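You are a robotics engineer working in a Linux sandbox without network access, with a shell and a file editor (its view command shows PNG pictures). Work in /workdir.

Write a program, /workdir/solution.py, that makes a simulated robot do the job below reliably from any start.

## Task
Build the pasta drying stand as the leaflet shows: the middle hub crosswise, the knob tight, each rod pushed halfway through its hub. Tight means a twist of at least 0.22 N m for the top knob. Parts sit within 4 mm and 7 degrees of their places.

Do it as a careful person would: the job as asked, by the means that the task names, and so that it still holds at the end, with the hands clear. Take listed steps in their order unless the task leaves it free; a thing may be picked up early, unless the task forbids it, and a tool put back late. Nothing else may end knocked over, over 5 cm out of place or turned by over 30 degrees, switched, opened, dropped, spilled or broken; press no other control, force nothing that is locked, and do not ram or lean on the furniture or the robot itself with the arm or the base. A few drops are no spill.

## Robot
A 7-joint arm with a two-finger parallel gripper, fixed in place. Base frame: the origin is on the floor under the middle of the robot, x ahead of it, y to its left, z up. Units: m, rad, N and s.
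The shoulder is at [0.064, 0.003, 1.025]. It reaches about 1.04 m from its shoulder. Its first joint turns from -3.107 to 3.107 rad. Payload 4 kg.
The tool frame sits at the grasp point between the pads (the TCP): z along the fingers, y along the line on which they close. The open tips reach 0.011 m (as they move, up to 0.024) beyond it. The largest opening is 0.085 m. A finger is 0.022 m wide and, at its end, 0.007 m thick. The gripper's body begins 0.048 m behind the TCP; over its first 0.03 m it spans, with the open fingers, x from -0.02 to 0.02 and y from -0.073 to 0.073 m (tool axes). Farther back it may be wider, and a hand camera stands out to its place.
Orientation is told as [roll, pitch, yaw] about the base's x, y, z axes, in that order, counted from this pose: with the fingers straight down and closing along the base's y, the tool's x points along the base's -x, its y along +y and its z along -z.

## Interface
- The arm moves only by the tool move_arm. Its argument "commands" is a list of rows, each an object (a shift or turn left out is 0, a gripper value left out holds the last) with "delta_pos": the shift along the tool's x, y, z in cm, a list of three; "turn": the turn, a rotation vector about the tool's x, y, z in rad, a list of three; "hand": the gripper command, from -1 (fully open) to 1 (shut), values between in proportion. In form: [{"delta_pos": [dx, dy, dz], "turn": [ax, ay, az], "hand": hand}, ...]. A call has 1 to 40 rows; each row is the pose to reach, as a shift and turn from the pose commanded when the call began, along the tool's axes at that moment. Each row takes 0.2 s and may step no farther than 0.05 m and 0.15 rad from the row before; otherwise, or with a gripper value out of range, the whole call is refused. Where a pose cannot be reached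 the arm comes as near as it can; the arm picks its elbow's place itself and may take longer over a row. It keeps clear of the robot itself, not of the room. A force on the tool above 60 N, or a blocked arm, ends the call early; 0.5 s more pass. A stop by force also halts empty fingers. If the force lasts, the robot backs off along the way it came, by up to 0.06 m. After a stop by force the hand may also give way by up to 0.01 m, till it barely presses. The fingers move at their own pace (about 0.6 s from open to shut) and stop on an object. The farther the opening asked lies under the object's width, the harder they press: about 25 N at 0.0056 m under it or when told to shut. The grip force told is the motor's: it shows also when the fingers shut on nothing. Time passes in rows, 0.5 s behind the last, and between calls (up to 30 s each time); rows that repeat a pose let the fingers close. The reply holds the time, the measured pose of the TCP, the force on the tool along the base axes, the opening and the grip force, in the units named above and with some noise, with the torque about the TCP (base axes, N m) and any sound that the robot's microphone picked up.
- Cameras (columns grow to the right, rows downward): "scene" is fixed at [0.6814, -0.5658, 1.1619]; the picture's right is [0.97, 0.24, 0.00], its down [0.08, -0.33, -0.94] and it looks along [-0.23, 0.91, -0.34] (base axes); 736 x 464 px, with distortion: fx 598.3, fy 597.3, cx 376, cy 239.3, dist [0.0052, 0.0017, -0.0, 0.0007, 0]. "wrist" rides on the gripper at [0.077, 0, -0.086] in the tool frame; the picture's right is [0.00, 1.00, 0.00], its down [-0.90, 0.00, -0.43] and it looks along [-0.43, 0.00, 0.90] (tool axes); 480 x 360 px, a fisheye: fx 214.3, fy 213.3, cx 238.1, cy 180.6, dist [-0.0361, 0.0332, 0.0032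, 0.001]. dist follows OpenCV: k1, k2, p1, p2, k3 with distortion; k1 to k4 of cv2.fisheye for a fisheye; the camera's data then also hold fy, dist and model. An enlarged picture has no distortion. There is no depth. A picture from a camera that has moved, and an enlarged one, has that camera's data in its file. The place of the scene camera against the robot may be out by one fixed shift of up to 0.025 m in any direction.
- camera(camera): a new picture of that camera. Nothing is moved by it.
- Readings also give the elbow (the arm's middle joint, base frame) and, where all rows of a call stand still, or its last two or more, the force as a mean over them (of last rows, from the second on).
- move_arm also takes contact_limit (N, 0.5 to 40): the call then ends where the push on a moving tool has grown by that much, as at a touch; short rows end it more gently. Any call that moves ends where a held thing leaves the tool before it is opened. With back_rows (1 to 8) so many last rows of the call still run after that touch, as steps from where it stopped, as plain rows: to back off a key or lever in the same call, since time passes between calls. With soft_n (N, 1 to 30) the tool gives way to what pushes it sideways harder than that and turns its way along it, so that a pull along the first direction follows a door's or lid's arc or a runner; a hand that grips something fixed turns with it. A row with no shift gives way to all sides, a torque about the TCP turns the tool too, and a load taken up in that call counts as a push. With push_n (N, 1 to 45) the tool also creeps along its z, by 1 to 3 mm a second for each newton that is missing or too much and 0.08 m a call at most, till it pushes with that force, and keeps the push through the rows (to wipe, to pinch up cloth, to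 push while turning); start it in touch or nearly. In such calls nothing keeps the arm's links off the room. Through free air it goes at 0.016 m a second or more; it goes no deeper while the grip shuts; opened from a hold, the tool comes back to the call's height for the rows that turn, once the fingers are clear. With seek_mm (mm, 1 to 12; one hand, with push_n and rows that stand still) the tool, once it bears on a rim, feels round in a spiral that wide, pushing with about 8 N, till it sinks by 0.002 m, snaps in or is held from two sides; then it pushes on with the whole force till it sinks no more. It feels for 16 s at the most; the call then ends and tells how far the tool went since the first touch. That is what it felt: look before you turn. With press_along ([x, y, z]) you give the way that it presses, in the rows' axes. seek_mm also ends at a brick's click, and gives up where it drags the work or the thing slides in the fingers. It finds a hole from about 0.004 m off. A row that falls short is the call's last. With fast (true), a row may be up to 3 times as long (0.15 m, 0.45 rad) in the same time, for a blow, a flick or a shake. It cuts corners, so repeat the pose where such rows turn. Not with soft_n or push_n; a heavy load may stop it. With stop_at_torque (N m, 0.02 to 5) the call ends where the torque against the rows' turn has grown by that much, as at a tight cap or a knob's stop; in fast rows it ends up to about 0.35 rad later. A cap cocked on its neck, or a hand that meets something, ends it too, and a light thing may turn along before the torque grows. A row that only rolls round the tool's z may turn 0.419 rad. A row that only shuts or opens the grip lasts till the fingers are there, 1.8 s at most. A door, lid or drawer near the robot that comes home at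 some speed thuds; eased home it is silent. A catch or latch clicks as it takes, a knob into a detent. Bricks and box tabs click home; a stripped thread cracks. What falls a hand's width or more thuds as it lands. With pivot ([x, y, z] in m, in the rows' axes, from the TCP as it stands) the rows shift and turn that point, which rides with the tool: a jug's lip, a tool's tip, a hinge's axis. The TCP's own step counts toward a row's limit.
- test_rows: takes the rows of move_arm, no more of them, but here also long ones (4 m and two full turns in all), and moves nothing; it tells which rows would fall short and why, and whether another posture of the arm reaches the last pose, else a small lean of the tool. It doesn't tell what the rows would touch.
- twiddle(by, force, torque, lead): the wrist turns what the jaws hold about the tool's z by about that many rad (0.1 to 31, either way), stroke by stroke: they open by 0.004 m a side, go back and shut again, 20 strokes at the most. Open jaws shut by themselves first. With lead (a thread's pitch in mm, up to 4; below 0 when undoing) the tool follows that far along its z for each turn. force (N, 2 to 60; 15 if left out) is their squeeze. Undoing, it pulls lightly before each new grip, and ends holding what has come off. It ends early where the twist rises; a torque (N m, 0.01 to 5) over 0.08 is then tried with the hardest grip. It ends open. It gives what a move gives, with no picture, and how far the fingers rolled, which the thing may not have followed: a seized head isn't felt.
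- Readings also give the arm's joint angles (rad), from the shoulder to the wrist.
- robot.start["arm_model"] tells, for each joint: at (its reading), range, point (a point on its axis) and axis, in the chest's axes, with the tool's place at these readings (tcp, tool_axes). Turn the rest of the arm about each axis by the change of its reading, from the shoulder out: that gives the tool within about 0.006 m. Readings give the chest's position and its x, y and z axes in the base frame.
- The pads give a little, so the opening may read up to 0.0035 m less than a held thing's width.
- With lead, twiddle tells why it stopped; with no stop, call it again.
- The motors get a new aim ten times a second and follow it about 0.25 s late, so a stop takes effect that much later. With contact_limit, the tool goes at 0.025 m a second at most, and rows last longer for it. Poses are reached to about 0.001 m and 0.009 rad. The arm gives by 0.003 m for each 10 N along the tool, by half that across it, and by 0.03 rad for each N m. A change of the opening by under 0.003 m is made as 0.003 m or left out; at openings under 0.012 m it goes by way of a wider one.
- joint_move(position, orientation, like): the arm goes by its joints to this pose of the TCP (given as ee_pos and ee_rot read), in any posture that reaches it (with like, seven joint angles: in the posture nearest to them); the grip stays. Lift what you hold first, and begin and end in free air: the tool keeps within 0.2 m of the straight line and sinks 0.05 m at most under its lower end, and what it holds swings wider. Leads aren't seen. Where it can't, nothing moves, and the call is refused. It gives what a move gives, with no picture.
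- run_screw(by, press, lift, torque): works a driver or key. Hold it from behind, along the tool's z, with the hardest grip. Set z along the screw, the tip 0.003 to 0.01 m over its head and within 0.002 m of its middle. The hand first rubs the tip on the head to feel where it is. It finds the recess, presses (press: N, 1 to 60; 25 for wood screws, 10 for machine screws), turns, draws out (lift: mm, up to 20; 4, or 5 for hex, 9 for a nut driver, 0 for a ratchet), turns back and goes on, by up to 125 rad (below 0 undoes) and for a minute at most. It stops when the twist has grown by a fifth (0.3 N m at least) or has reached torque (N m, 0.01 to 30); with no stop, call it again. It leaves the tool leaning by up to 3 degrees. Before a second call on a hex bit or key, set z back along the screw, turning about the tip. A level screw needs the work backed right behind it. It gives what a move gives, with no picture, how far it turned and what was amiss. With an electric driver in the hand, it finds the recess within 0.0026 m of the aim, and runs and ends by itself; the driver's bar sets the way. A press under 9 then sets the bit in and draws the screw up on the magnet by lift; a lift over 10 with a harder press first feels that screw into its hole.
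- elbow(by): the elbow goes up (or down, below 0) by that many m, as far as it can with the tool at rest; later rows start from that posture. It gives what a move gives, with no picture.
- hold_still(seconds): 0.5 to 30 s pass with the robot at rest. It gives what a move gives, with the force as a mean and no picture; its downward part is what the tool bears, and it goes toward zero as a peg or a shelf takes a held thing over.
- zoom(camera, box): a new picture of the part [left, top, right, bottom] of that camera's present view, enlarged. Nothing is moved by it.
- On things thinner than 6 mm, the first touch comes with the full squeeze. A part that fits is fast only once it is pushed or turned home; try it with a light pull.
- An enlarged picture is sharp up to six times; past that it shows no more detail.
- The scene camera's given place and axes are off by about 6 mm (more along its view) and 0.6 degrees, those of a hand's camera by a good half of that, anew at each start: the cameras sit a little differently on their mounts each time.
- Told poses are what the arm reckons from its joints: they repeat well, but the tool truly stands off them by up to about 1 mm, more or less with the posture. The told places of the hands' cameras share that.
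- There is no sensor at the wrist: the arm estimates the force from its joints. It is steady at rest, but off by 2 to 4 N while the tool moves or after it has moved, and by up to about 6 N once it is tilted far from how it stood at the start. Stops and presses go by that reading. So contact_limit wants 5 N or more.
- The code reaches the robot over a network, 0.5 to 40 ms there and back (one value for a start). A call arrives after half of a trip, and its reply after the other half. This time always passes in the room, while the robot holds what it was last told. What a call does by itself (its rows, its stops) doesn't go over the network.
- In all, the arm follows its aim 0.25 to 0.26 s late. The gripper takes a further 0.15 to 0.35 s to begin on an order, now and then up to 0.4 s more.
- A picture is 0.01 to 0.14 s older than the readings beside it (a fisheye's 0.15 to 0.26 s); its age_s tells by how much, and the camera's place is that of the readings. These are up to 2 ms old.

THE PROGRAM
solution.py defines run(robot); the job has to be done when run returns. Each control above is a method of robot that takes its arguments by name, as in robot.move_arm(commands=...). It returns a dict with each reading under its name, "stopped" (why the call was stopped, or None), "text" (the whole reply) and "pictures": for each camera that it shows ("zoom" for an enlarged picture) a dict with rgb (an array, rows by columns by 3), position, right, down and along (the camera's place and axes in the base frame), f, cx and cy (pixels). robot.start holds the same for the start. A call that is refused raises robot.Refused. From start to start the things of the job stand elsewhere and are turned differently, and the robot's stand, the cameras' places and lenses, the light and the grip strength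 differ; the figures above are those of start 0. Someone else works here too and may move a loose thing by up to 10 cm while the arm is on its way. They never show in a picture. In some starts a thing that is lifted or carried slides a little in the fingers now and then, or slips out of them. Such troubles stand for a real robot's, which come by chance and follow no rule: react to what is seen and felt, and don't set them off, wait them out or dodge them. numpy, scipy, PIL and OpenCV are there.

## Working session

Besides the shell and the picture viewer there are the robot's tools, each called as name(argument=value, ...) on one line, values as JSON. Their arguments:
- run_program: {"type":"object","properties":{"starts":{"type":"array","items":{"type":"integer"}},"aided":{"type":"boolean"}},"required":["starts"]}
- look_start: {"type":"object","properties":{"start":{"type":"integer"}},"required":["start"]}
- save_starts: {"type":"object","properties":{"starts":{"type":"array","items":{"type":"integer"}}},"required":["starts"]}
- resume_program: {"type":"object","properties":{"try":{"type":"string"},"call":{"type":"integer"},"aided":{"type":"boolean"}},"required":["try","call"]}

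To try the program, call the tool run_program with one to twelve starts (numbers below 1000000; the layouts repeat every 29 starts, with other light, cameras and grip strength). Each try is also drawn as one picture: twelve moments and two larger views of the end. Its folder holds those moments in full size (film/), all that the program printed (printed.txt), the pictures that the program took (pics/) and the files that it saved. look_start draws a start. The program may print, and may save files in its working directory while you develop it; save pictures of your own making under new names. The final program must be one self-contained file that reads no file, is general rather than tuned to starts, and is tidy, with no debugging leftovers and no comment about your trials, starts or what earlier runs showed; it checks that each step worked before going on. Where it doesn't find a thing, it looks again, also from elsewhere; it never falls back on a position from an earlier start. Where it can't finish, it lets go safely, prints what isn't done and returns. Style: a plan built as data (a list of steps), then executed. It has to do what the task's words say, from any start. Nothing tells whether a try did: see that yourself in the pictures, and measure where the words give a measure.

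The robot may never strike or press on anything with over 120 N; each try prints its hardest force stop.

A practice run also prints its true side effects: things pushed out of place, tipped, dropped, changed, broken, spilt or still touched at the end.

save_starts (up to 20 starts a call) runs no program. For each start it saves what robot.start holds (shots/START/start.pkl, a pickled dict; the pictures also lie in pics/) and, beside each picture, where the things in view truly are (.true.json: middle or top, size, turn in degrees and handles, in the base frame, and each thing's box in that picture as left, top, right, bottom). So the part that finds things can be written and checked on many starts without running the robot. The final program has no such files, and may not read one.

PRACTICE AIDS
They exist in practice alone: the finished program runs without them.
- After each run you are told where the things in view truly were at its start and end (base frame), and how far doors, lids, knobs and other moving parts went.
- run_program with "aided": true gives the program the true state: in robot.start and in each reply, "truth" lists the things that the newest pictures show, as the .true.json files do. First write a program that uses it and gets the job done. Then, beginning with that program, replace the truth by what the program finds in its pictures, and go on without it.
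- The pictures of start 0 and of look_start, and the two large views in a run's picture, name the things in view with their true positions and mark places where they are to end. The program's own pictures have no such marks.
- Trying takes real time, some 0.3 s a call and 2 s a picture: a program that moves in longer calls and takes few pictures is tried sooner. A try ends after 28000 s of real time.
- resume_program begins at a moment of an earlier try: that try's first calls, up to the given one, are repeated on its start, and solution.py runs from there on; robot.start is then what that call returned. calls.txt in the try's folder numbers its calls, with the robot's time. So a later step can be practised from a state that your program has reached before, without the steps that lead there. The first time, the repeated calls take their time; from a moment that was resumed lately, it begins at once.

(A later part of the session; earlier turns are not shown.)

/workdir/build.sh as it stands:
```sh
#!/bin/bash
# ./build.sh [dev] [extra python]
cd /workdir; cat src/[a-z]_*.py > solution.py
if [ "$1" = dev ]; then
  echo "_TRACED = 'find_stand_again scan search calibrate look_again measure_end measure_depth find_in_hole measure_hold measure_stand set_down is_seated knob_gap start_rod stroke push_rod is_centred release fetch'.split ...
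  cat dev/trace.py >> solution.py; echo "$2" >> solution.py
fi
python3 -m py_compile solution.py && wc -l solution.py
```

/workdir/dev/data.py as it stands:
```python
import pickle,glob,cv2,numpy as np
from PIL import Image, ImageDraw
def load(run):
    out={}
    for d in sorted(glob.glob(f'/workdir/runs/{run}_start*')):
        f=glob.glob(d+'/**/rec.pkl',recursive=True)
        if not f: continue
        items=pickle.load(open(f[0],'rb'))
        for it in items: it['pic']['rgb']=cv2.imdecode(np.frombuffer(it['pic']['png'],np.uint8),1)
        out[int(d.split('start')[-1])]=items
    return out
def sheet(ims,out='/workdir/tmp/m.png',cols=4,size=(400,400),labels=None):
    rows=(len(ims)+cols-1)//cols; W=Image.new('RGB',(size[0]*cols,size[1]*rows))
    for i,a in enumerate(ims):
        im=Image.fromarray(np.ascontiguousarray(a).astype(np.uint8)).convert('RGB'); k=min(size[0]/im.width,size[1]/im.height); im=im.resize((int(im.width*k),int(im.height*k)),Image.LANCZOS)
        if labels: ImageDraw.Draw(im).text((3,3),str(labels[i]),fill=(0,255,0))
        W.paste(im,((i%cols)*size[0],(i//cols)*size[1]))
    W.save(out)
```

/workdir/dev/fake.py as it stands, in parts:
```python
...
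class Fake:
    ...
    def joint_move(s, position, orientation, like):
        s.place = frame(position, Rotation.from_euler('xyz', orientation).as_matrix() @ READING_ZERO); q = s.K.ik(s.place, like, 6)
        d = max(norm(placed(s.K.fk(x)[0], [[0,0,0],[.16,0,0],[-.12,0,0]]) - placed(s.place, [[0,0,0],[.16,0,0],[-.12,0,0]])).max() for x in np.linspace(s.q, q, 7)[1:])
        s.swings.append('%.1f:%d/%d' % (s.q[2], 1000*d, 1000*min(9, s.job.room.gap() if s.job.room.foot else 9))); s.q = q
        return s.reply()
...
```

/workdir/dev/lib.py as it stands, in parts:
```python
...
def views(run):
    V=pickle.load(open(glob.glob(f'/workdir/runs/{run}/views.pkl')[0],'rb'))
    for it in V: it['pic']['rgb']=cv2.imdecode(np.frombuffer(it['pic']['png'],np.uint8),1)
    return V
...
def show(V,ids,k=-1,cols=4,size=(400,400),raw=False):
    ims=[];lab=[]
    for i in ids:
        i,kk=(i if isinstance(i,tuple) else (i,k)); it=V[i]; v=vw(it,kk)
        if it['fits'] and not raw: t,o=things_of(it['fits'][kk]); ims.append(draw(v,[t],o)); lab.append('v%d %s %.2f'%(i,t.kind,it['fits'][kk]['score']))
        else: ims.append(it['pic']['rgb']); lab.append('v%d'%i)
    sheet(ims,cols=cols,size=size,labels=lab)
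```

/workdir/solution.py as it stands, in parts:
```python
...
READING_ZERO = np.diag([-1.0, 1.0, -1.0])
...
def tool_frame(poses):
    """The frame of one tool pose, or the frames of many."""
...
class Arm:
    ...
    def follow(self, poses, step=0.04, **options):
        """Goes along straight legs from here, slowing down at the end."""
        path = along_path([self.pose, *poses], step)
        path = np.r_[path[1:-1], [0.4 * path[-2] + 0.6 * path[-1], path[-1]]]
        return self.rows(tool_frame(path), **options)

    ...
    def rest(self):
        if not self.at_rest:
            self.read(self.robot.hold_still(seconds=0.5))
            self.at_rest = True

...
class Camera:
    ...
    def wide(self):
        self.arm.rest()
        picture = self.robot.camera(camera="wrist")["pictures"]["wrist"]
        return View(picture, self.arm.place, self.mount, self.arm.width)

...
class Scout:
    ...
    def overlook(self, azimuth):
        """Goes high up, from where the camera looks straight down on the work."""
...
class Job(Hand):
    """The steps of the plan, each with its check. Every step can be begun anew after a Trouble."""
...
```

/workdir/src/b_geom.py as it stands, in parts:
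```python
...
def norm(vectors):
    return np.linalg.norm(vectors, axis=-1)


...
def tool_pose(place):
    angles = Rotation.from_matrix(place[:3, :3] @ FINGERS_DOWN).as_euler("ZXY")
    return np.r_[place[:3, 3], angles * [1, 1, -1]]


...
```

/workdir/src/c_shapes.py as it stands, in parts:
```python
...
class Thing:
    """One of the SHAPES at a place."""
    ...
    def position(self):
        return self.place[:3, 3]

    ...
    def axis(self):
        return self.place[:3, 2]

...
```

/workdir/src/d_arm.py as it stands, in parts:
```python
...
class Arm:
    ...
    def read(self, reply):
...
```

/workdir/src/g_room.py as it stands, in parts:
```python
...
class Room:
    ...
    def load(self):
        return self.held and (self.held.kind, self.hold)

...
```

View /workdir/tmp/m.png

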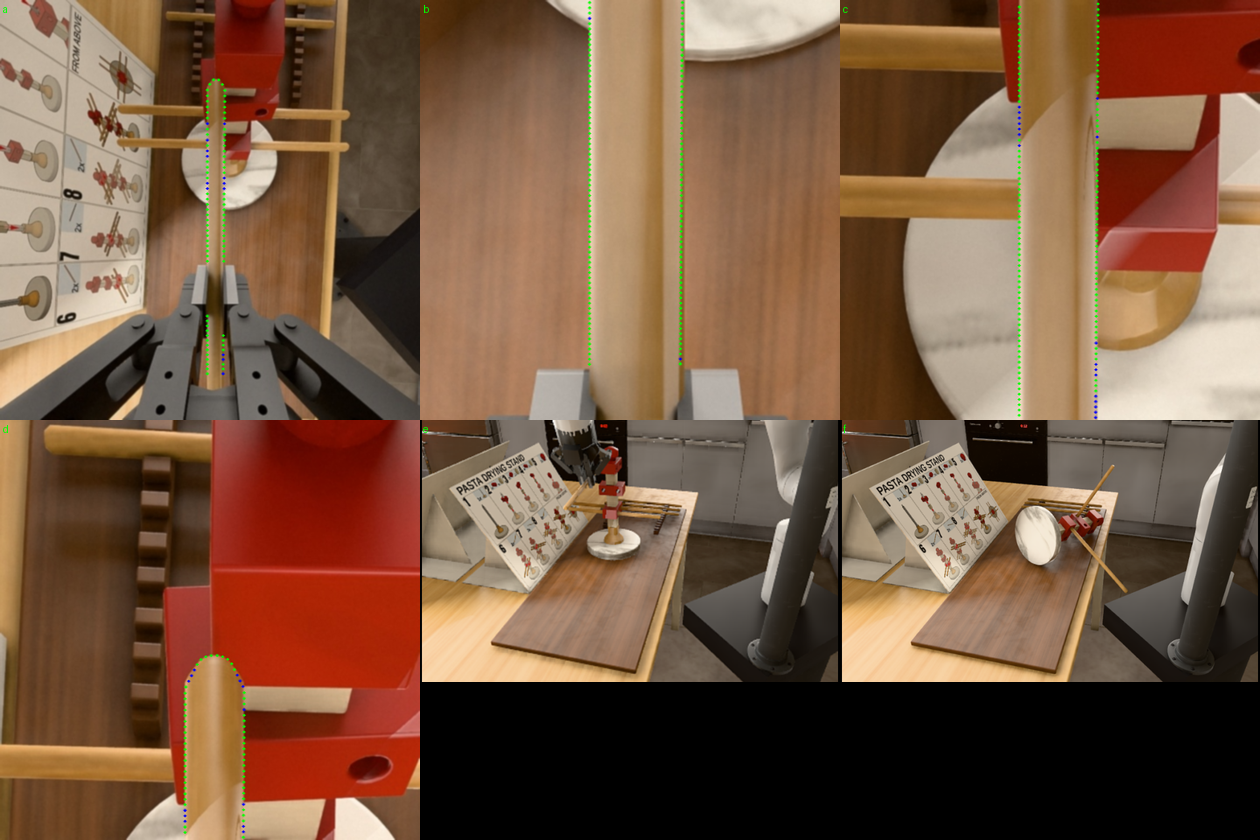

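```bash
cd /workdir && cat > tmp/st2.py <<'E'
exec(open('dev/lib.py').read())
import sys
for d in sorted(glob.glob('runs/018*')+glob.glob('runs/021*')):
    V=pickle.load(open(d+'/views.pkl','rb')); L=open(d+'/log.txt').read().split('\n'); out=[]; fresh=False
    for l in L:
        if 'close_on rod' in l: fresh=True; t0=float(l.split()[0])
        if ' hold v' in l and ' rod ' in l and fresh:
            fresh=False; it=V[int(l.split(' hold v')[1].split()[0])]; f=it['fits'][-1]
            nom=Thing('rod',f['first']); T=min([x for x in it['truth'] if x['name']=='drying rod'],key=lambda x:norm(np.array(x['centre'])-nom.position))
            lo,hi=T['foot_top_z']; half=(hi-lo-0.010)/2
            est=Thing('rod',f['place'])
            out.append('%2.0fs dz%5.1f h%4.1f e%5.1f'%(float(l.split()[0])-t0,(T['centre'][2]-nom.position[2])*1e3,half*1e3,(est.position[2]+.14*est.axis[2]-nom.position[2]-.14*nom.axis[2])*1e3))
    if out: print(d[5:17].ljust(12),' | '.join(out[:6]))
E
python3 tmp/st2.py
```

```text
018_start100 11s dz -0.4 h 0.0 e  0.6 | 10s dz -8.5 h29.0 e 23.1 | 10s dz-13.8 h 0.5 e-12.1 | 10s dz -0.4 h 0.5 e -0.2
018_start87  12s dz -1.5 h 0.5 e -0.8 | 10s dz -2.0 h 1.5 e  0.7 | 19s dz -0.1 h 0.0 e -0.2 | 13s dz -3.3 h 5.5 e  1.9 | 12s dz -0.0 h 0.0 e  0.3 | 12s dz -0.4 h 0.5 e  0.1
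018_start88  11s dz -1.9 h 0.0 e -0.7 | 10s dz -0.9 h-0.5 e -0.8 | 11s dz -1.4 h 0.0 e -0.2 | 13s dz -0.1 h 0.0 e  1.3 | 12s dz -0.2 h 0.5 e  0.7 | 13s dz -1.4 h 0.5 e  0.8
018_start91  12s dz  0.2 h 0.5 e  0.7 | 11s dz -0.5 h 0.5 e -0.5 | 12s dz  1.0 h 0.0 e -0.6 | 12s dz -0.4 h 5.0 e  2.3 | 14s dz  0.3 h 0.0 e  0.2 | 12s dz -0.6 h 0.5 e -0.3
018_start92  10s dz -0.4 h 0.0 e -0.9 | 10s dz -0.1 h 0.5 e -0.2 | 20s dz  0.5 h 0.0 e  0.4 | 18s dz  0.8 h 0.5 e -0.4
021_start100 11s dz  0.9 h 0.5 e  0.6 | 10s dz  1.5 h 0.5 e -0.3 | 13s dz  0.4 h 2.0 e -0.2 | 13s dz  0.5 h 1.5 e  0.1 | 15s dz  0.7 h 0.5 e  0.1 | 11s dz  0.7 h 0.5 e -0.4
021_start119 11s dz -0.0 h 1.0 e -2.3 | 10s dz -0.5 h 0.0 e -1.1 | 21s dz  0.6 h 1.0 e -0.2 | 15s dz  0.2 h 0.5 e -1.4 | 12s dz  0.1 h 1.5 e -0.3 | 12s dz  1.5 h 2.0 e  0.9
021_start121 10s dz  2.7 h 1.0 e -0.8 | 10s dz  2.7 h 0.5 e  0.2 | 20s dz  4.0 h 0.5 e  0.1 | 19s dz  3.5 h 0.5 e  0.2 | 13s dz  2.3 h 1.5 e -1.7 | 11s dz  1.3 h 0.0 e -0.4
021_start122 11s dz  2.2 h 1.0 e  0.2 | 10s dz  2.0 h 0.5 e  0.4 | 20s dz  1.9 h 1.0 e  1.1 | 22s dz  2.1 h 1.5 e  1.4 | 21s dz  2.7 h 1.5 e  0.8 | 21s dz  1.0 h 1.0 e  0.1
021_start123 13s dz  0.9 h 0.5 e  0.6 | 13s dz  0.5 h 1.0 e -0.0 | 13s dz  1.2 h 1.0 e -1.0 | 12s dz  0.5 h 0.5 e -0.9 | 15s dz  0.4 h 0.5 e  0.9 | 12s dz -0.0 h 0.5 e -0.1
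021_start124 11s dz  2.4 h 1.5 e -1.2 | 10s dz  0.4 h 0.0 e -0.6 | 22s dz  1.2 h 1.5 e -1.3 | 22s dz  2.0 h 2.0 e -1.3 | 11s dz  1.2 h 1.5 e -0.9 | 13s dz  2.7 h 2.5 e -0.2
021_start126 12s dz  1.6 h 0.5 e  0.6 | 11s dz  1.2 h 1.0 e -0.2 | 11s dz  1.5 h 1.0 e -0.1 | 12s dz  0.4 h 0.5 e -0.5 | 13s dz  1.8 h 1.5 e  0.9
021_start143 23s dz  1.3 h 2.0 e  2.0
```

```bash
cd /workdir && for s in 119 124 126; do echo "== $s"; grep -B2 -A1 "left the tool" runs/021_start$s/log.txt | cut -c1-140; done; echo; awk '/second rod of the top/{f=1} f' runs/021_start126/log.txt | grep -v "best/9\|measure_\|look_again" | cut -c1-150 | awk '!/rod 0\.[0-4]/' | head -30; echo; grep -B14 "cannot be gripped" runs/021_start124/log.txt | cut -c1-160
```

```text
== 119
 294.3 #213    close_on hub [242 572 782] [133   0  20] w 0.040 cost 0.33
 300.3 #216   go [ 523  265 1065] [131   0  20]
 303.0 #217    !! move_arm stopped in row 5: the held thing left the tool thud [0.2719, 0.4825, 0.9255] 0.0295  
 304.0 #218    TROUBLE the part slipped out of the fingers
== 124
1043.9 #721     go [641  29 831] [45  0 26]
1045.9 #722     close_on rod [659  46 781] [45  0 26] w 0.010 cost 9.14
1051.4 #725     !! move_arm stopped in row 4: the held thing left the tool None [0.6586, 0.0464, 0.8267] 0.0  
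1052.5 #726     TROUBLE the part slipped out of the fingers
== 126
 704.3 #409     close_on rod [548 234 782] [45  0 16] w 0.010 cost 10.97
 709.6 #412    go [ 463  412 1022] [136   0  16]
 711.6 #413     !! move_arm stopped in row 8: the held thing left the tool None [0.5076, 0.319, 0.9201] 0.0  
 712.6 #414     TROUBLE the part slipped out of the fingers
--
 858.5 #549     go [609 137 831] [45  0 25]
 860.8 #550     close_on rod [626 154 781] [45  0 25] w 0.010 cost 13.83
 866.1 #553     !! move_arm stopped in row 4: the held thing left the tool None [0.6264, 0.1547, 0.8251] 0.0  
 867.1 #554     TROUBLE the part slipped out of the fingers

 934.2 #615  carry_out ===== push the second rod of the top hub halfway through (real 1181)
 934.2 #615   start_rod 
 934.2 #615    fetch 
 934.2 #615     search 
 934.2 #615     TROUBLE no rod can be taken
 934.2 #615   start_rod 
 934.2 #615    fetch 
 934.2 #615     search 
 934.2 #615     TROUBLE no rod can be taken
 934.2 #615   start_rod 
 934.2 #615    fetch 
 934.2 #615     search 
 934.2 #615     TROUBLE no rod can be taken
 934.2 #615   start_rod 
 934.2 #615    fetch 
 934.2 #615     search 
 934.2 #615     TROUBLE no rod can be taken
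 934.2 #615   start_rod 
 934.2 #615    fetch 
 934.2 #615     search 
 934.2 #615     TROUBLE no rod can be taken
 934.2 #615   start_rod 
 934.2 #615    fetch 
 934.2 #615     search 
 934.2 #615     TROUBLE no rod can be taken
 934.2 #615   start_rod 
 934.2 #615    fetch 
 934.2 #615     search 
 934.2 #615     TROUBLE no rod can be taken
 934.2 #615   start_rod 

 768.4 #484      fit v142 rod 0.97 [357.1  85.  945.3] moved [ 0.3  0.1 -1.6] [ 0.3 -0.2  0.1] err [ 0.1  0.  -1.7] tilt 90 ends [-2.  -2.3]
 768.4 #484    hold v141 rod 0.97 [357.1  85.  945.3] moved [ 0.9  0.3 -1.3] [ 0.2 -0.1  0. ] err [ 0.1  0.  -1.7] tilt 90 ends [-2.  -2.3]
 768.4 #485    best/1 v145 hub 0.82 [429.  256.9 871.1] moved [-0.3  0.1  0. ] [ 0.   0.  -0.4] err [-1.  -0.1 -0.9] tilt 0
 768.4 #485    go [367 106 885] [60  0 25]
 776.1 #491    push_rod 
 778.6 #494     best/1 v146 hub 0.77 [429.6 257.2 871.1] moved [0.5 0.2 0. ] [0.  0.  0.1] err [-0.4  0.2 -0.9] tilt 0
 778.6 #494    push_rod 
 781.8 #497     best/1 v147 hub 0.82 [429.6 257.3 871.1] moved [0.6 0.4 0. ] [ 0.   0.  -0.4] err [-0.4  0.3 -0.9] tilt 0
 781.8 #497    release 
 784.3 #499   stroke 
 785.6 #500    go [336  11 917] [61 20 27]
 787.1 #501    look_again 
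 788.1 #503     best/9 v148 rod 0.70 [385.7 141.5 867.2] moved [-1.1  0.1 -0.3] [-0.1  0.1  0.1] err [-0.3  0.5  0.2] tilt 92 ends [ 1.3 -1.9]
 788.1 #503     best/1 v148 rod 0.69 [385.6 141.5 866.8] moved [-0.2 -0.  -0.3] [-0.  0. -0.] err [-0.4  0.5 -0.2] tilt 92 ends [ 0.9 -2.3]
 788.1 #503    TROUBLE the rod cannot be gripped
```

View /workdir/runs/021_start126/film.png

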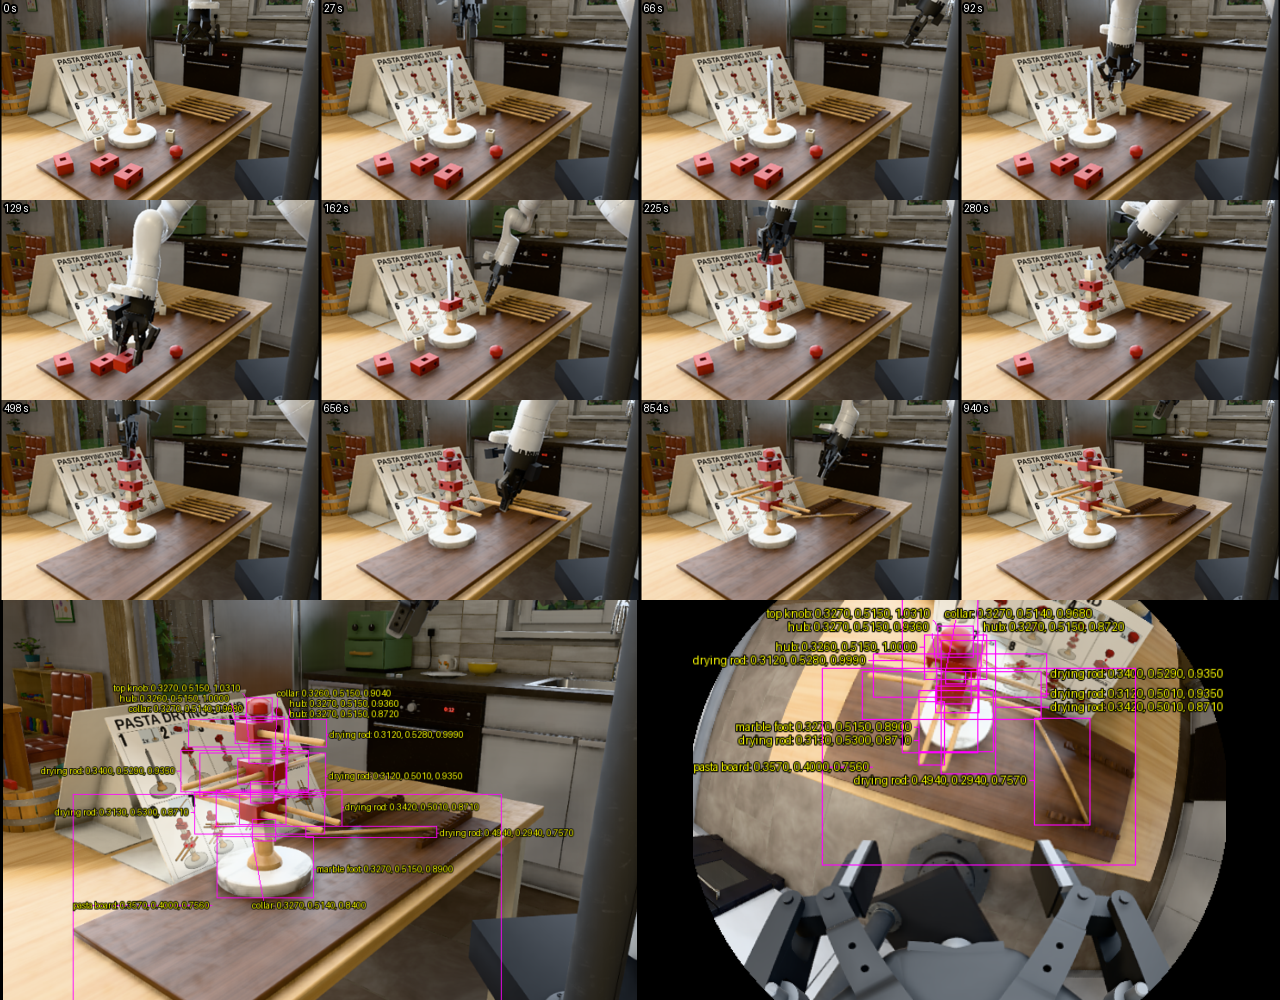

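```bash
cd /workdir && awk '$1>712 && $1<790' runs/021_start126/log.txt | grep -v "best/9\|measure_\|look_again" | cut -c1-170 | awk '!/rod 0\.[0-4]/' | head -24;  cat > tmp/a1.py <<'E'
exec(open('dev/lib.py').read())
V=views('021_start124')
show(V,[148,149,150,151],cols=4,size=(320,320))
E
python3 tmp/a1.py; awk '$1>788 && $1<812' runs/021_start124/log.txt | cut -c1-170 | head -20
```

```text
 712.6 #414     TROUBLE the part slipped out of the fingers
 712.6 #414   start_rod 
 712.6 #414    fetch 
 712.6 #414     search 
 712.6 #414      go [ 532  191 1057] [89  0 25]
 716.7 #417      scan 
 717.7 #420       best/11 v92 rod 0.94 [494.7 287.4 769.9] moved [  0.2 -11.8  -0.3] [0. 0. 0.] err [ 0.7 -6.6 12.9] tilt 90 ends [14.9 11.9]
 721.3 #421     go [495 279 831] [91  0 25]
 725.4 #425      best/1 v93 rod 0.94 [493.8 288.1 766.8] moved [-0.1  1.  -1.5] [-0. -0. -0.] err [-0.2 -5.9  9.8] tilt 90 ends [11.6  9. ]
 725.4 #426      before err [-0.2 -5.9  9.8] tilt 90 ends [11.6  9. ]
 725.4 #429       fit v95 rod 0.98 [493.8 295.1 752.8] moved [ -0.   7. -14.] [1.3 0.  0. ] err [-0.2  1.1 -4.2] tilt 90 ends [-5.1 -2.4]
 725.4 #429     go [556 190 832] [45  0 25]
 730.0 #432      best/1 v98 rod 1.00 [561.8 195.4 771. ] moved [-0. -0.  0.] [ 0. -0. -0.] err [ 0.8  0.4 -0. ] tilt 90 ends [-0.1  0.1]
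 730.0 #433      before err [ 0.7  0.3 -0. ] tilt 90 ends [-0.1  0.1]
 730.0 #436       fit v100 rod 0.99 [562.5 195.9 769.3] moved [ 0.8  0.6 -1.7] [ 0.3 -0.3 -0. ] err [ 1.5  0.9 -1.7] tilt 90 ends [-2.7 -0.7]
 730.0 #436     go [556 189 832] [45  0 26]
 732.3 #437     close_on rod [572 206 782] [45  0 26] w 0.010 cost 11.98
 737.7 #440    go [ 465  410 1023] [136   0  25]
 743.2 #444     before err [-0.4  0.6 -1.6] tilt 90 ends [-0.9 -2.3]
 743.2 #447      fit v104 rod 0.99 [ 474.9  400.5 1012.4] moved [ 0.4 -0.1  1. ] [-0.2 -0.2  0. ] err [-0.1  0.5 -0.6] tilt 90 ends [-0.8 -0.5]
 743.2 #447    hold v103 rod 0.99 [ 474.9  400.5 1012.4] moved [ 0.5 -0.1  0.8] [-0.2 -0.3  0.1] err [-0.1  0.5 -0.6] tilt 90 ends [-0.8 -0.5]
 743.2 #448    best/1 v107 hub 0.92 [326.4 514.6 935.5] moved [-0.4 -0.2  0. ] [0.  0.  0.2] err [-0.6 -0.4 -0.5] tilt 0
 743.2 #448    go [458 418 947] [136   0  26]
 751.0 #454    push_rod 
 788.1 #503     best/9 v148 rod 0.70 [385.7 141.5 867.2] moved [-1.1  0.1 -0.3] [-0.1  0.1  0.1] err [-0.3  0.5  0.2] tilt 92 ends [ 1.3 -1.9]
 788.1 #503     best/1 v148 rod 0.69 [385.6 141.5 866.8] moved [-0.2 -0.  -0.3] [-0.  0. -0.] err [-0.4  0.5 -0.2] tilt 92 ends [ 0.9 -2.3]
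 788.1 #503    TROUBLE the rod cannot be gripped
 788.1 #503   find_in_hole 
 788.1 #503    go [ 396  157 1109] [60  0 25]
 795.2 #509    best/32 v149 rod 0.67 [394.8 155.7 868. ] moved [-49.1 -87.   -3.2] [ 1.5 -0.8  0. ] err [ 8.8 14.7  1. ] tilt 92 ends [ 1.8 -0.8]
 795.2 #509    go [ 510  166 1109] [128   0  25]
 800.2 #512    best/32 v150 rod 0.76 [385.3 138.7 867.3] moved [ -58.7 -104.    -3.8] [ 1.6 -0.9  0.2] err [-0.7 -2.3  0.3] tilt 92 ends [ 0.9 -1.2]
 800.2 #512   stroke 
 800.2 #512    go [334   8 917] [61 20 27]
 807.2 #515    look_again 
 808.2 #517     best/9 v151 rod 0.73 [385.4 141.4 867. ] moved [ 0.1  2.7 -0.3] [-0.1  0.1 -0.1] err [-0.6  0.4  0. ] tilt 92 ends [ 0.9 -1.9]
 808.2 #517     best/1 v151 rod 0.72 [385.2 141.4 866.7] moved [-0.1  0.1 -0.4] [-0.  0. -0.] err [-0.8  0.4 -0.3] tilt 92 ends [ 0.6 -2.2]
 808.2 #517     measure_end 
 808.2 #518      best/9 v152 rod 0.96 [385.2 141.6 866.7] moved [ 0.   0.1 -0. ] [0. 0. 0.] err [-0.8  0.6 -0.3] tilt 92 ends [ 0.6 -2.2]
 808.2 #518    go [334  11 916] [61 20 27]
 810.3 #519    close_on rod [332  41 870] [61 20 27] w 0.010 cost 5.86
```

View /workdir/tmp/m.png

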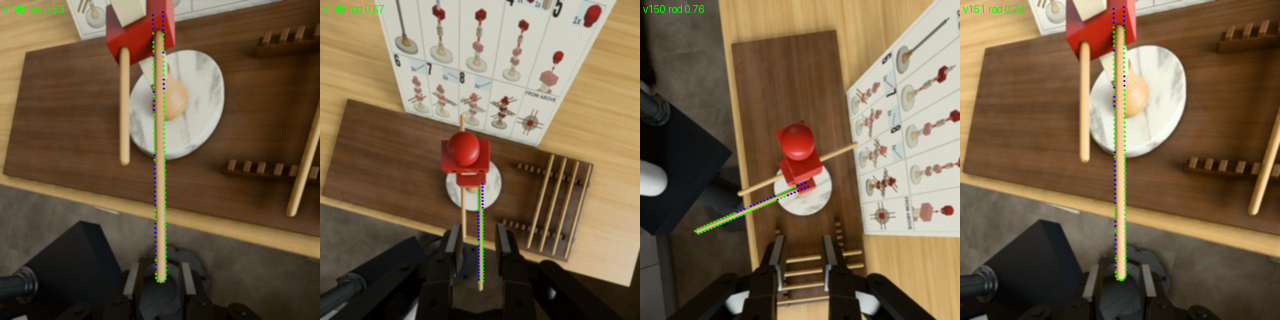

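```bash
cd /workdir && ./build.sh >/dev/null && cat >> solution.py <<'E'

import pickle
def run(robot):
    job = Job(robot); arm = job.arm; out = []
    job.overlook(0.0)
    for pose in ([0.55, 0.0, 1.3, 0, 0, 0.3], [0.5, -0.1, 1.3, 1.2, 0, 0.3], [0.5, -0.1, 1.3, 2.4, 0, 0.3], [0.45, -0.05, 1.3, 2.5, 0, 0.9], [0.45, -0.05, 1.35, 2.5, 0, 1.3]):
        arm.follow([np.array(pose, float)])
        if pose[3] > 1:
            job.camera.wide(); print(np.round(arm.pose, 2), arm.stopped)
    print({k: v for k, v in robot.start.items() if k not in ('pictures', 'text', 'arm_model', 'truth')}.keys(), robot.start['pictures']['scene']['position'])
E
python3 - <<'E'
import glob,pickle,numpy as np
for n in list(range(0,29,3)):
    s=pickle.load(open(f'/workdir/shots/{n}/start.pkl','rb'))
    print(n,s['pictures']['scene']['position'],s['chest position'],np.round(s['arm_model']['point'][0],3),list(s['arm_model'].keys()) if n==0 else '')
E
```

```text
0 [ 0.6814 -0.5658  1.1619] [0.0001, 0.0001, 1.0247] [ 0.06   0.    -0.128] ['at', 'range', 'point', 'axis', 'slides', 'tcp', 'tool_axes']
3 [ 0.5474 -0.5452  1.0805] [-0.0001, -0.0, 1.0249] [ 0.06   0.    -0.128] 
6 [ 0.6671 -0.5682  1.2954] [-0.0, -0.0001, 1.0249] [ 0.06   0.    -0.128] 
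9 [ 0.6804 -0.4202  1.172 ] [0.0, 0.0, 1.0249] [ 0.06   0.    -0.128] 
12 [ 0.9862 -0.7482  1.2311] [-0.0001, -0.0001, 1.0247] [ 0.06   0.    -0.128] 
15 [-0.5062  0.4334  1.1524] [-0.0001, 0.0001, 1.0248] [ 0.06   0.    -0.128] 
18 [ 0.4558 -0.4104  1.2421] [-0.0001, 0.0001, 1.0247] [ 0.06   0.    -0.128] 
21 [ 0.7823 -0.6472  1.3655] [0.0, -0.0001, 1.0248] [ 0.06   0.    -0.128] 
24 [ 0.5342 -0.585   1.0952] [0.0, -0.0, 1.0247] [ 0.06   0.    -0.128] 
27 [-0.4492  0.8255  1.2026] [-0.0, -0.0001, 1.0247] [ 0.06   0.    -0.128] 
```

run_program(starts=[100,122])

```text
start 100: the program ran to its end; ended at 19 s after 15 calls; force stops 0; side effects: none; picture: runs/022_start100/film.png
truly, at the start (base frame, m): marble foot middle [0.417, 0.555, 0.89], turned -36.0 degrees; collar middle [0.231, 0.57, 0.77], turned 125.0 degrees; hub middle [0.108, 0.637, 0.766], turned -40.0 degrees; collar middle [0.268, 0.523, 0.77], turned -43.0 degrees; hub middle [0.207, 0.712, 0.766], turned 113.0 degrees; collar middle [0.242, 0.64, 0.77], turned -47.0 degrees; hub middle [0.239, 0.796, 0.766], turned 163.0 degrees; drying rod middle [0.509, 0.383, 0.771], turned -45.0 degrees; drying rod middle [0.535, 0.357, 0.771], turned -45.0 degrees; drying rod middle [0.561, 0.331, 0.771], turned -45.0 degrees; drying rod middle [0.587, 0.304, 0.771], turned -45.0 degrees; drying rod middle [0.613, 0.278, 0.771], turned -45.0 degrees; drying rod middle [0.639, 0.252, 0.771], turned -45.0 degrees; top knob middle [0.256, 0.464, 0.769], turned 112.0 degrees
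truly, at the end (base frame, m): marble foot middle [0.417, 0.555, 0.89], turned -36.0 degrees; collar middle [0.231, 0.57, 0.77], turned 125.0 degrees; hub middle [0.108, 0.637, 0.766], turned -40.0 degrees; collar middle [0.268, 0.523, 0.77], turned -43.0 degrees; hub middle [0.207, 0.712, 0.766], turned 113.0 degrees; collar middle [0.242, 0.64, 0.77], turned -47.0 degrees; hub middle [0.239, 0.796, 0.766], turned 163.0 degrees; drying rod middle [0.509, 0.383, 0.771], turned -45.0 degrees; drying rod middle [0.535, 0.357, 0.771], turned -45.0 degrees; drying rod middle [0.561, 0.331, 0.771], turned -45.0 degrees; drying rod middle [0.587, 0.304, 0.771], turned -45.0 degrees; drying rod middle [0.613, 0.278, 0.771], turned -45.0 degrees; drying rod middle [0.639, 0.252, 0.771], turned -45.0 degrees; top knob middle [0.256, 0.464, 0.769], turned 112.0 degrees
[ 0.51 -0.08  1.3   0.91  0.    0.3 ] None
[ 0.51 -0.08  1.3   0.94 -0.01  0.31] None
[ 0.5  -0.07  1.3   1.13 -0.02  0.39] None
[ 0.5  -0.07  1.3   1.19 -0.02  0.43] None
dict_keys(['stopped', 't', 'ee_pos', 'ee_rot', 'contact_force', 'wrist_torque', 'grip_width', 'finger_force', 'joint angles', 'elbow', 'chest position', 'chest axes']) [-0.4979  0.4666  1.1983]

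start 122: the program ran to its end; ended at 20 s after 15 calls; force stops 0; side effects: none; picture: runs/022_start122/film.png
truly, at the start (base frame, m): marble foot middle [0.482, 0.235, 0.89], turned 137.0 degrees; collar middle [0.323, 0.281, 0.77], turned -62.0 degrees; hub middle [0.152, 0.385, 0.766], turned -40.0 degrees; collar middle [0.345, 0.175, 0.77], turned -88.0 degrees; hub middle [0.216, 0.449, 0.766], turned -46.0 degrees; collar middle [0.337, 0.566, 0.77], turned 166.0 degrees; hub middle [0.166, 0.537, 0.766], turned -91.0 degrees; drying rod middle [0.554, 0.132, 0.771], turned -45.0 degrees; drying rod middle [0.58, 0.106, 0.771], turned -45.0 degrees; drying rod middle [0.606, 0.08, 0.771], turned -45.0 degrees; drying rod middle [0.632, 0.054, 0.771], turned -45.0 degrees; drying rod middle [0.658, 0.028, 0.771], turned -45.0 degrees; drying rod middle [0.684, 0.001, 0.771], turned -45.0 degrees; top knob middle [0.382, 0.089, 0.769], turned 146.0 degrees; pasta board middle [0.428, 0.258, 0.756], turned -45.0 degrees; pasta stand leaflet middle [0.611, 0.441, 0.873], turned -45.0 degrees
truly, at the end (base frame, m): marble foot middle [0.482, 0.235, 0.89], turned 137.0 degrees; collar middle [0.323, 0.281, 0.77], turned -62.0 degrees; hub middle [0.152, 0.385, 0.766], turned -40.0 degrees; collar middle [0.345, 0.175, 0.77], turned -88.0 degrees; hub middle [0.216, 0.449, 0.766], turned -46.0 degrees; collar middle [0.337, 0.566, 0.77], turned 166.0 degrees; hub middle [0.166, 0.537, 0.766], turned -91.0 degrees; drying rod middle [0.554, 0.132, 0.771], turned -45.0 degrees; drying rod middle [0.58, 0.106, 0.771], turned -45.0 degrees; drying rod middle [0.606, 0.08, 0.771], turned -45.0 degrees; drying rod middle [0.632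, 0.054, 0.771], turned -45.0 degrees; drying rod middle [0.658, 0.028, 0.771], turned -45.0 degrees; drying rod middle [0.684, 0.001, 0.771], turned -45.0 degrees; top knob middle [0.382, 0.089, 0.769], turned 146.0 degrees
[ 0.51 -0.08  1.3   0.93 -0.01  0.31] None
[ 0.51 -0.08  1.3   0.96 -0.02  0.32] None
[ 0.5  -0.08  1.3   1.13 -0.03  0.39] None
[ 0.5  -0.08  1.31  1.2  -0.04  0.44] None
dict_keys(['stopped', 't', 'ee_pos', 'ee_rot', 'contact_force', 'wrist_torque', 'grip_width', 'finger_force', 'joint angles', 'elbow', 'chest position', 'chest axes']) [-0.3674  0.6563  1.3023]
```

```bash
cd /workdir && cat > tmp/a1.py <<'E'
exec(open('dev/lib.py').read())
ims=[];lab=[]
for n in (15,27):
    s=pickle.load(open(f'shots/{n}/start.pkl','rb')); ims.append(s['pictures']['scene']['rgb']); lab.append(str(n))
V=views('021_start118')
W=[it for it in V if it['pic'].get('model')=='fisheye']
print([(np.round(tool_pose(it['place']),2)) for it in W][:8])
for it in W[:4]: ims.append(it['pic']['rgb']); lab.append('w')
sheet(ims,cols=3,size=(480,360),labels=lab)
E
python3 tmp/a1.py
```

```text
[array([0.36, 0.21, 1.15, 0.61, 0.  , 0.44]), array([0.38, 0.33, 1.06, 0.67, 0.  , 0.43]), array([ 0.55,  0.15,  1.06,  0.68, -0.  ,  0.44]), array([0.41, 0.01, 1.06, 0.68, 0.  , 0.44]), array([0.24, 0.19, 1.06, 0.68, 0.  , 0.44]), array([ 0.18,  0.49,  1.07,  0.66, -0.  ,  0.2 ]), array([ 0.36,  0.32,  1.07,  0.66, -0.  ,  0.2 ]), array([ 0.53,  0.14,  1.07,  0.67, -0.  ,  0.21])]
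```

View /workdir/tmp/m.png

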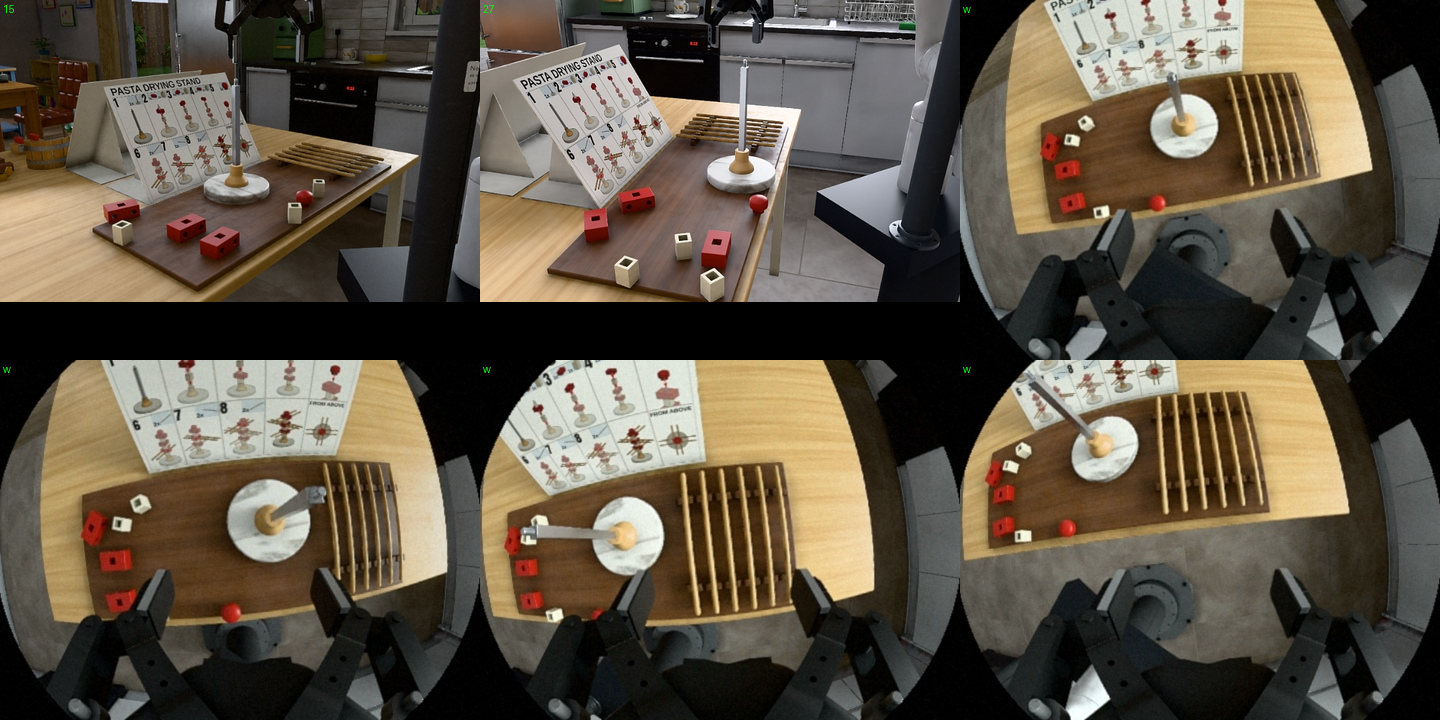

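```bash
cd /workdir && ./build.sh >/dev/null && cat >> solution.py <<'E'

import pickle
def run(robot):
    job = Job(robot); arm = job.arm; out = []
    job.overlook(-0.5)
    for pose in ([0.35, -0.42, 1.35, 2.2, 0, 1.7], [0.55, -0.05, 1.4, 2.7, 0, 1.7], [0.45, 0.35, 1.45, -2.8, 0, 1.7], [0.15, 0.55, 1.45, -1.9, 0, 1.7], [0.15, -0.42, 1.4, 1.8, 0, 1.7]):
        place = tool_frame(np.array(pose, float))
        angles = Rotation.from_matrix(place[:3, :3] @ READING_ZERO).as_euler("xyz")
        try:
            arm.read(robot.joint_move(position=pose[:3], orientation=angles.tolist()))
        except robot.Refused as e:
            print('refused'); continue
        arm.rest(); p = robot.camera(camera='wrist')['pictures']['wrist']; out.append((p, arm.place, arm.joints))
    pickle.dump(out, open('mast.pkl', 'wb'))
E
```

```text
(no output)
```

run_program(starts=[100], aided=true)

```text
start 100: the program ran to its end; ended at 7 s after 7 calls; force stops 0; side effects: none; picture: runs/023_start100/film.png
truly, at the start (base frame, m): marble foot middle [0.417, 0.555, 0.89], turned -36.0 degrees; collar middle [0.231, 0.57, 0.77], turned 125.0 degrees; hub middle [0.108, 0.637, 0.766], turned -40.0 degrees; collar middle [0.268, 0.523, 0.77], turned -43.0 degrees; hub middle [0.207, 0.712, 0.766], turned 113.0 degrees; collar middle [0.242, 0.64, 0.77], turned -47.0 degrees; hub middle [0.239, 0.796, 0.766], turned 163.0 degrees; drying rod middle [0.509, 0.383, 0.771], turned -45.0 degrees; drying rod middle [0.535, 0.357, 0.771], turned -45.0 degrees; drying rod middle [0.561, 0.331, 0.771], turned -45.0 degrees; drying rod middle [0.587, 0.304, 0.771], turned -45.0 degrees; drying rod middle [0.613, 0.278, 0.771], turned -45.0 degrees; drying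 rod middle [0.639, 0.252, 0.771], turned -45.0 degrees; top knob middle [0.256, 0.464, 0.769], turned 112.0 degrees
truly, at the end (base frame, m): marble foot middle [0.417, 0.555, 0.89], turned -36.0 degrees; collar middle [0.231, 0.57, 0.77], turned 125.0 degrees; hub middle [0.108, 0.637, 0.766], turned -40.0 degrees; collar middle [0.268, 0.523, 0.77], turned -43.0 degrees; hub middle [0.207, 0.712, 0.766], turned 113.0 degrees; collar middle [0.242, 0.64, 0.77], turned -47.0 degrees; hub middle [0.239, 0.796, 0.766], turned 163.0 degrees; drying rod middle [0.509, 0.383, 0.771], turned -45.0 degrees; drying rod middle [0.535, 0.357, 0.771], turned -45.0 degrees; drying rod middle [0.561, 0.331, 0.771], turned -45.0 degrees; drying rod middle [0.587, 0.304, 0.771], turned -45.0 degrees; drying rod middle [0.613, 0.278, 0.771], turned -45.0 degrees; drying rod middle [0.639, 0.252, 0.771], turned -45.0 degrees; top knob middle [0.256, 0.464, 0.769], turned 112.0 degrees
refused
refused
refused
refused
refused
```

```bash
cd /workdir && cat > tmp/a1.py <<'E'
exec(open('dev/lib.py').read())
O=pickle.load(open(glob.glob('runs/023*/mast.pkl')[0],'rb'))
for p,pl,q in O: print(p['position'],q)
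sheet([(255*(o[0]['rgb']/255.)**0.6).astype(np.uint8) for o in O],cols=3,size=(480,360),labels=[str(i) for i in range(len(O))])
E
python3 tmp/a1.py
```

```text
Traceback (most recent call last):
AttributeError: '_idat' object has no attribute 'fileno'

During handling of the above exception, another exception occurred:

Traceback (most recent call last):
  File "/workdir/tmp/a1.py", line 4, in <module>
    sheet([(255*(o[0]['rgb']/255.)**0.6).astype(np.uint8) for o in O],cols=3,size=(480,360),labels=[str(i) for i in range(len(O))])
    ~~~~~^^^^^^^^^^^^^^^^^^^^^^^^^^^^^^^^^^^^^^^^^^^^^^^^^^^^^^^^^^^^^^^^^^^^^^^^^^^^^^^^^^^^^^^^^^^^^^^^^^^^^^^^^^^^^^^^^^^^^^^^^^
  File "/workdir/dev/data.py", line 18, in sheet
    W.save(out)
    ~~~~~~^^^^^
ValueError: cannot write empty image
```

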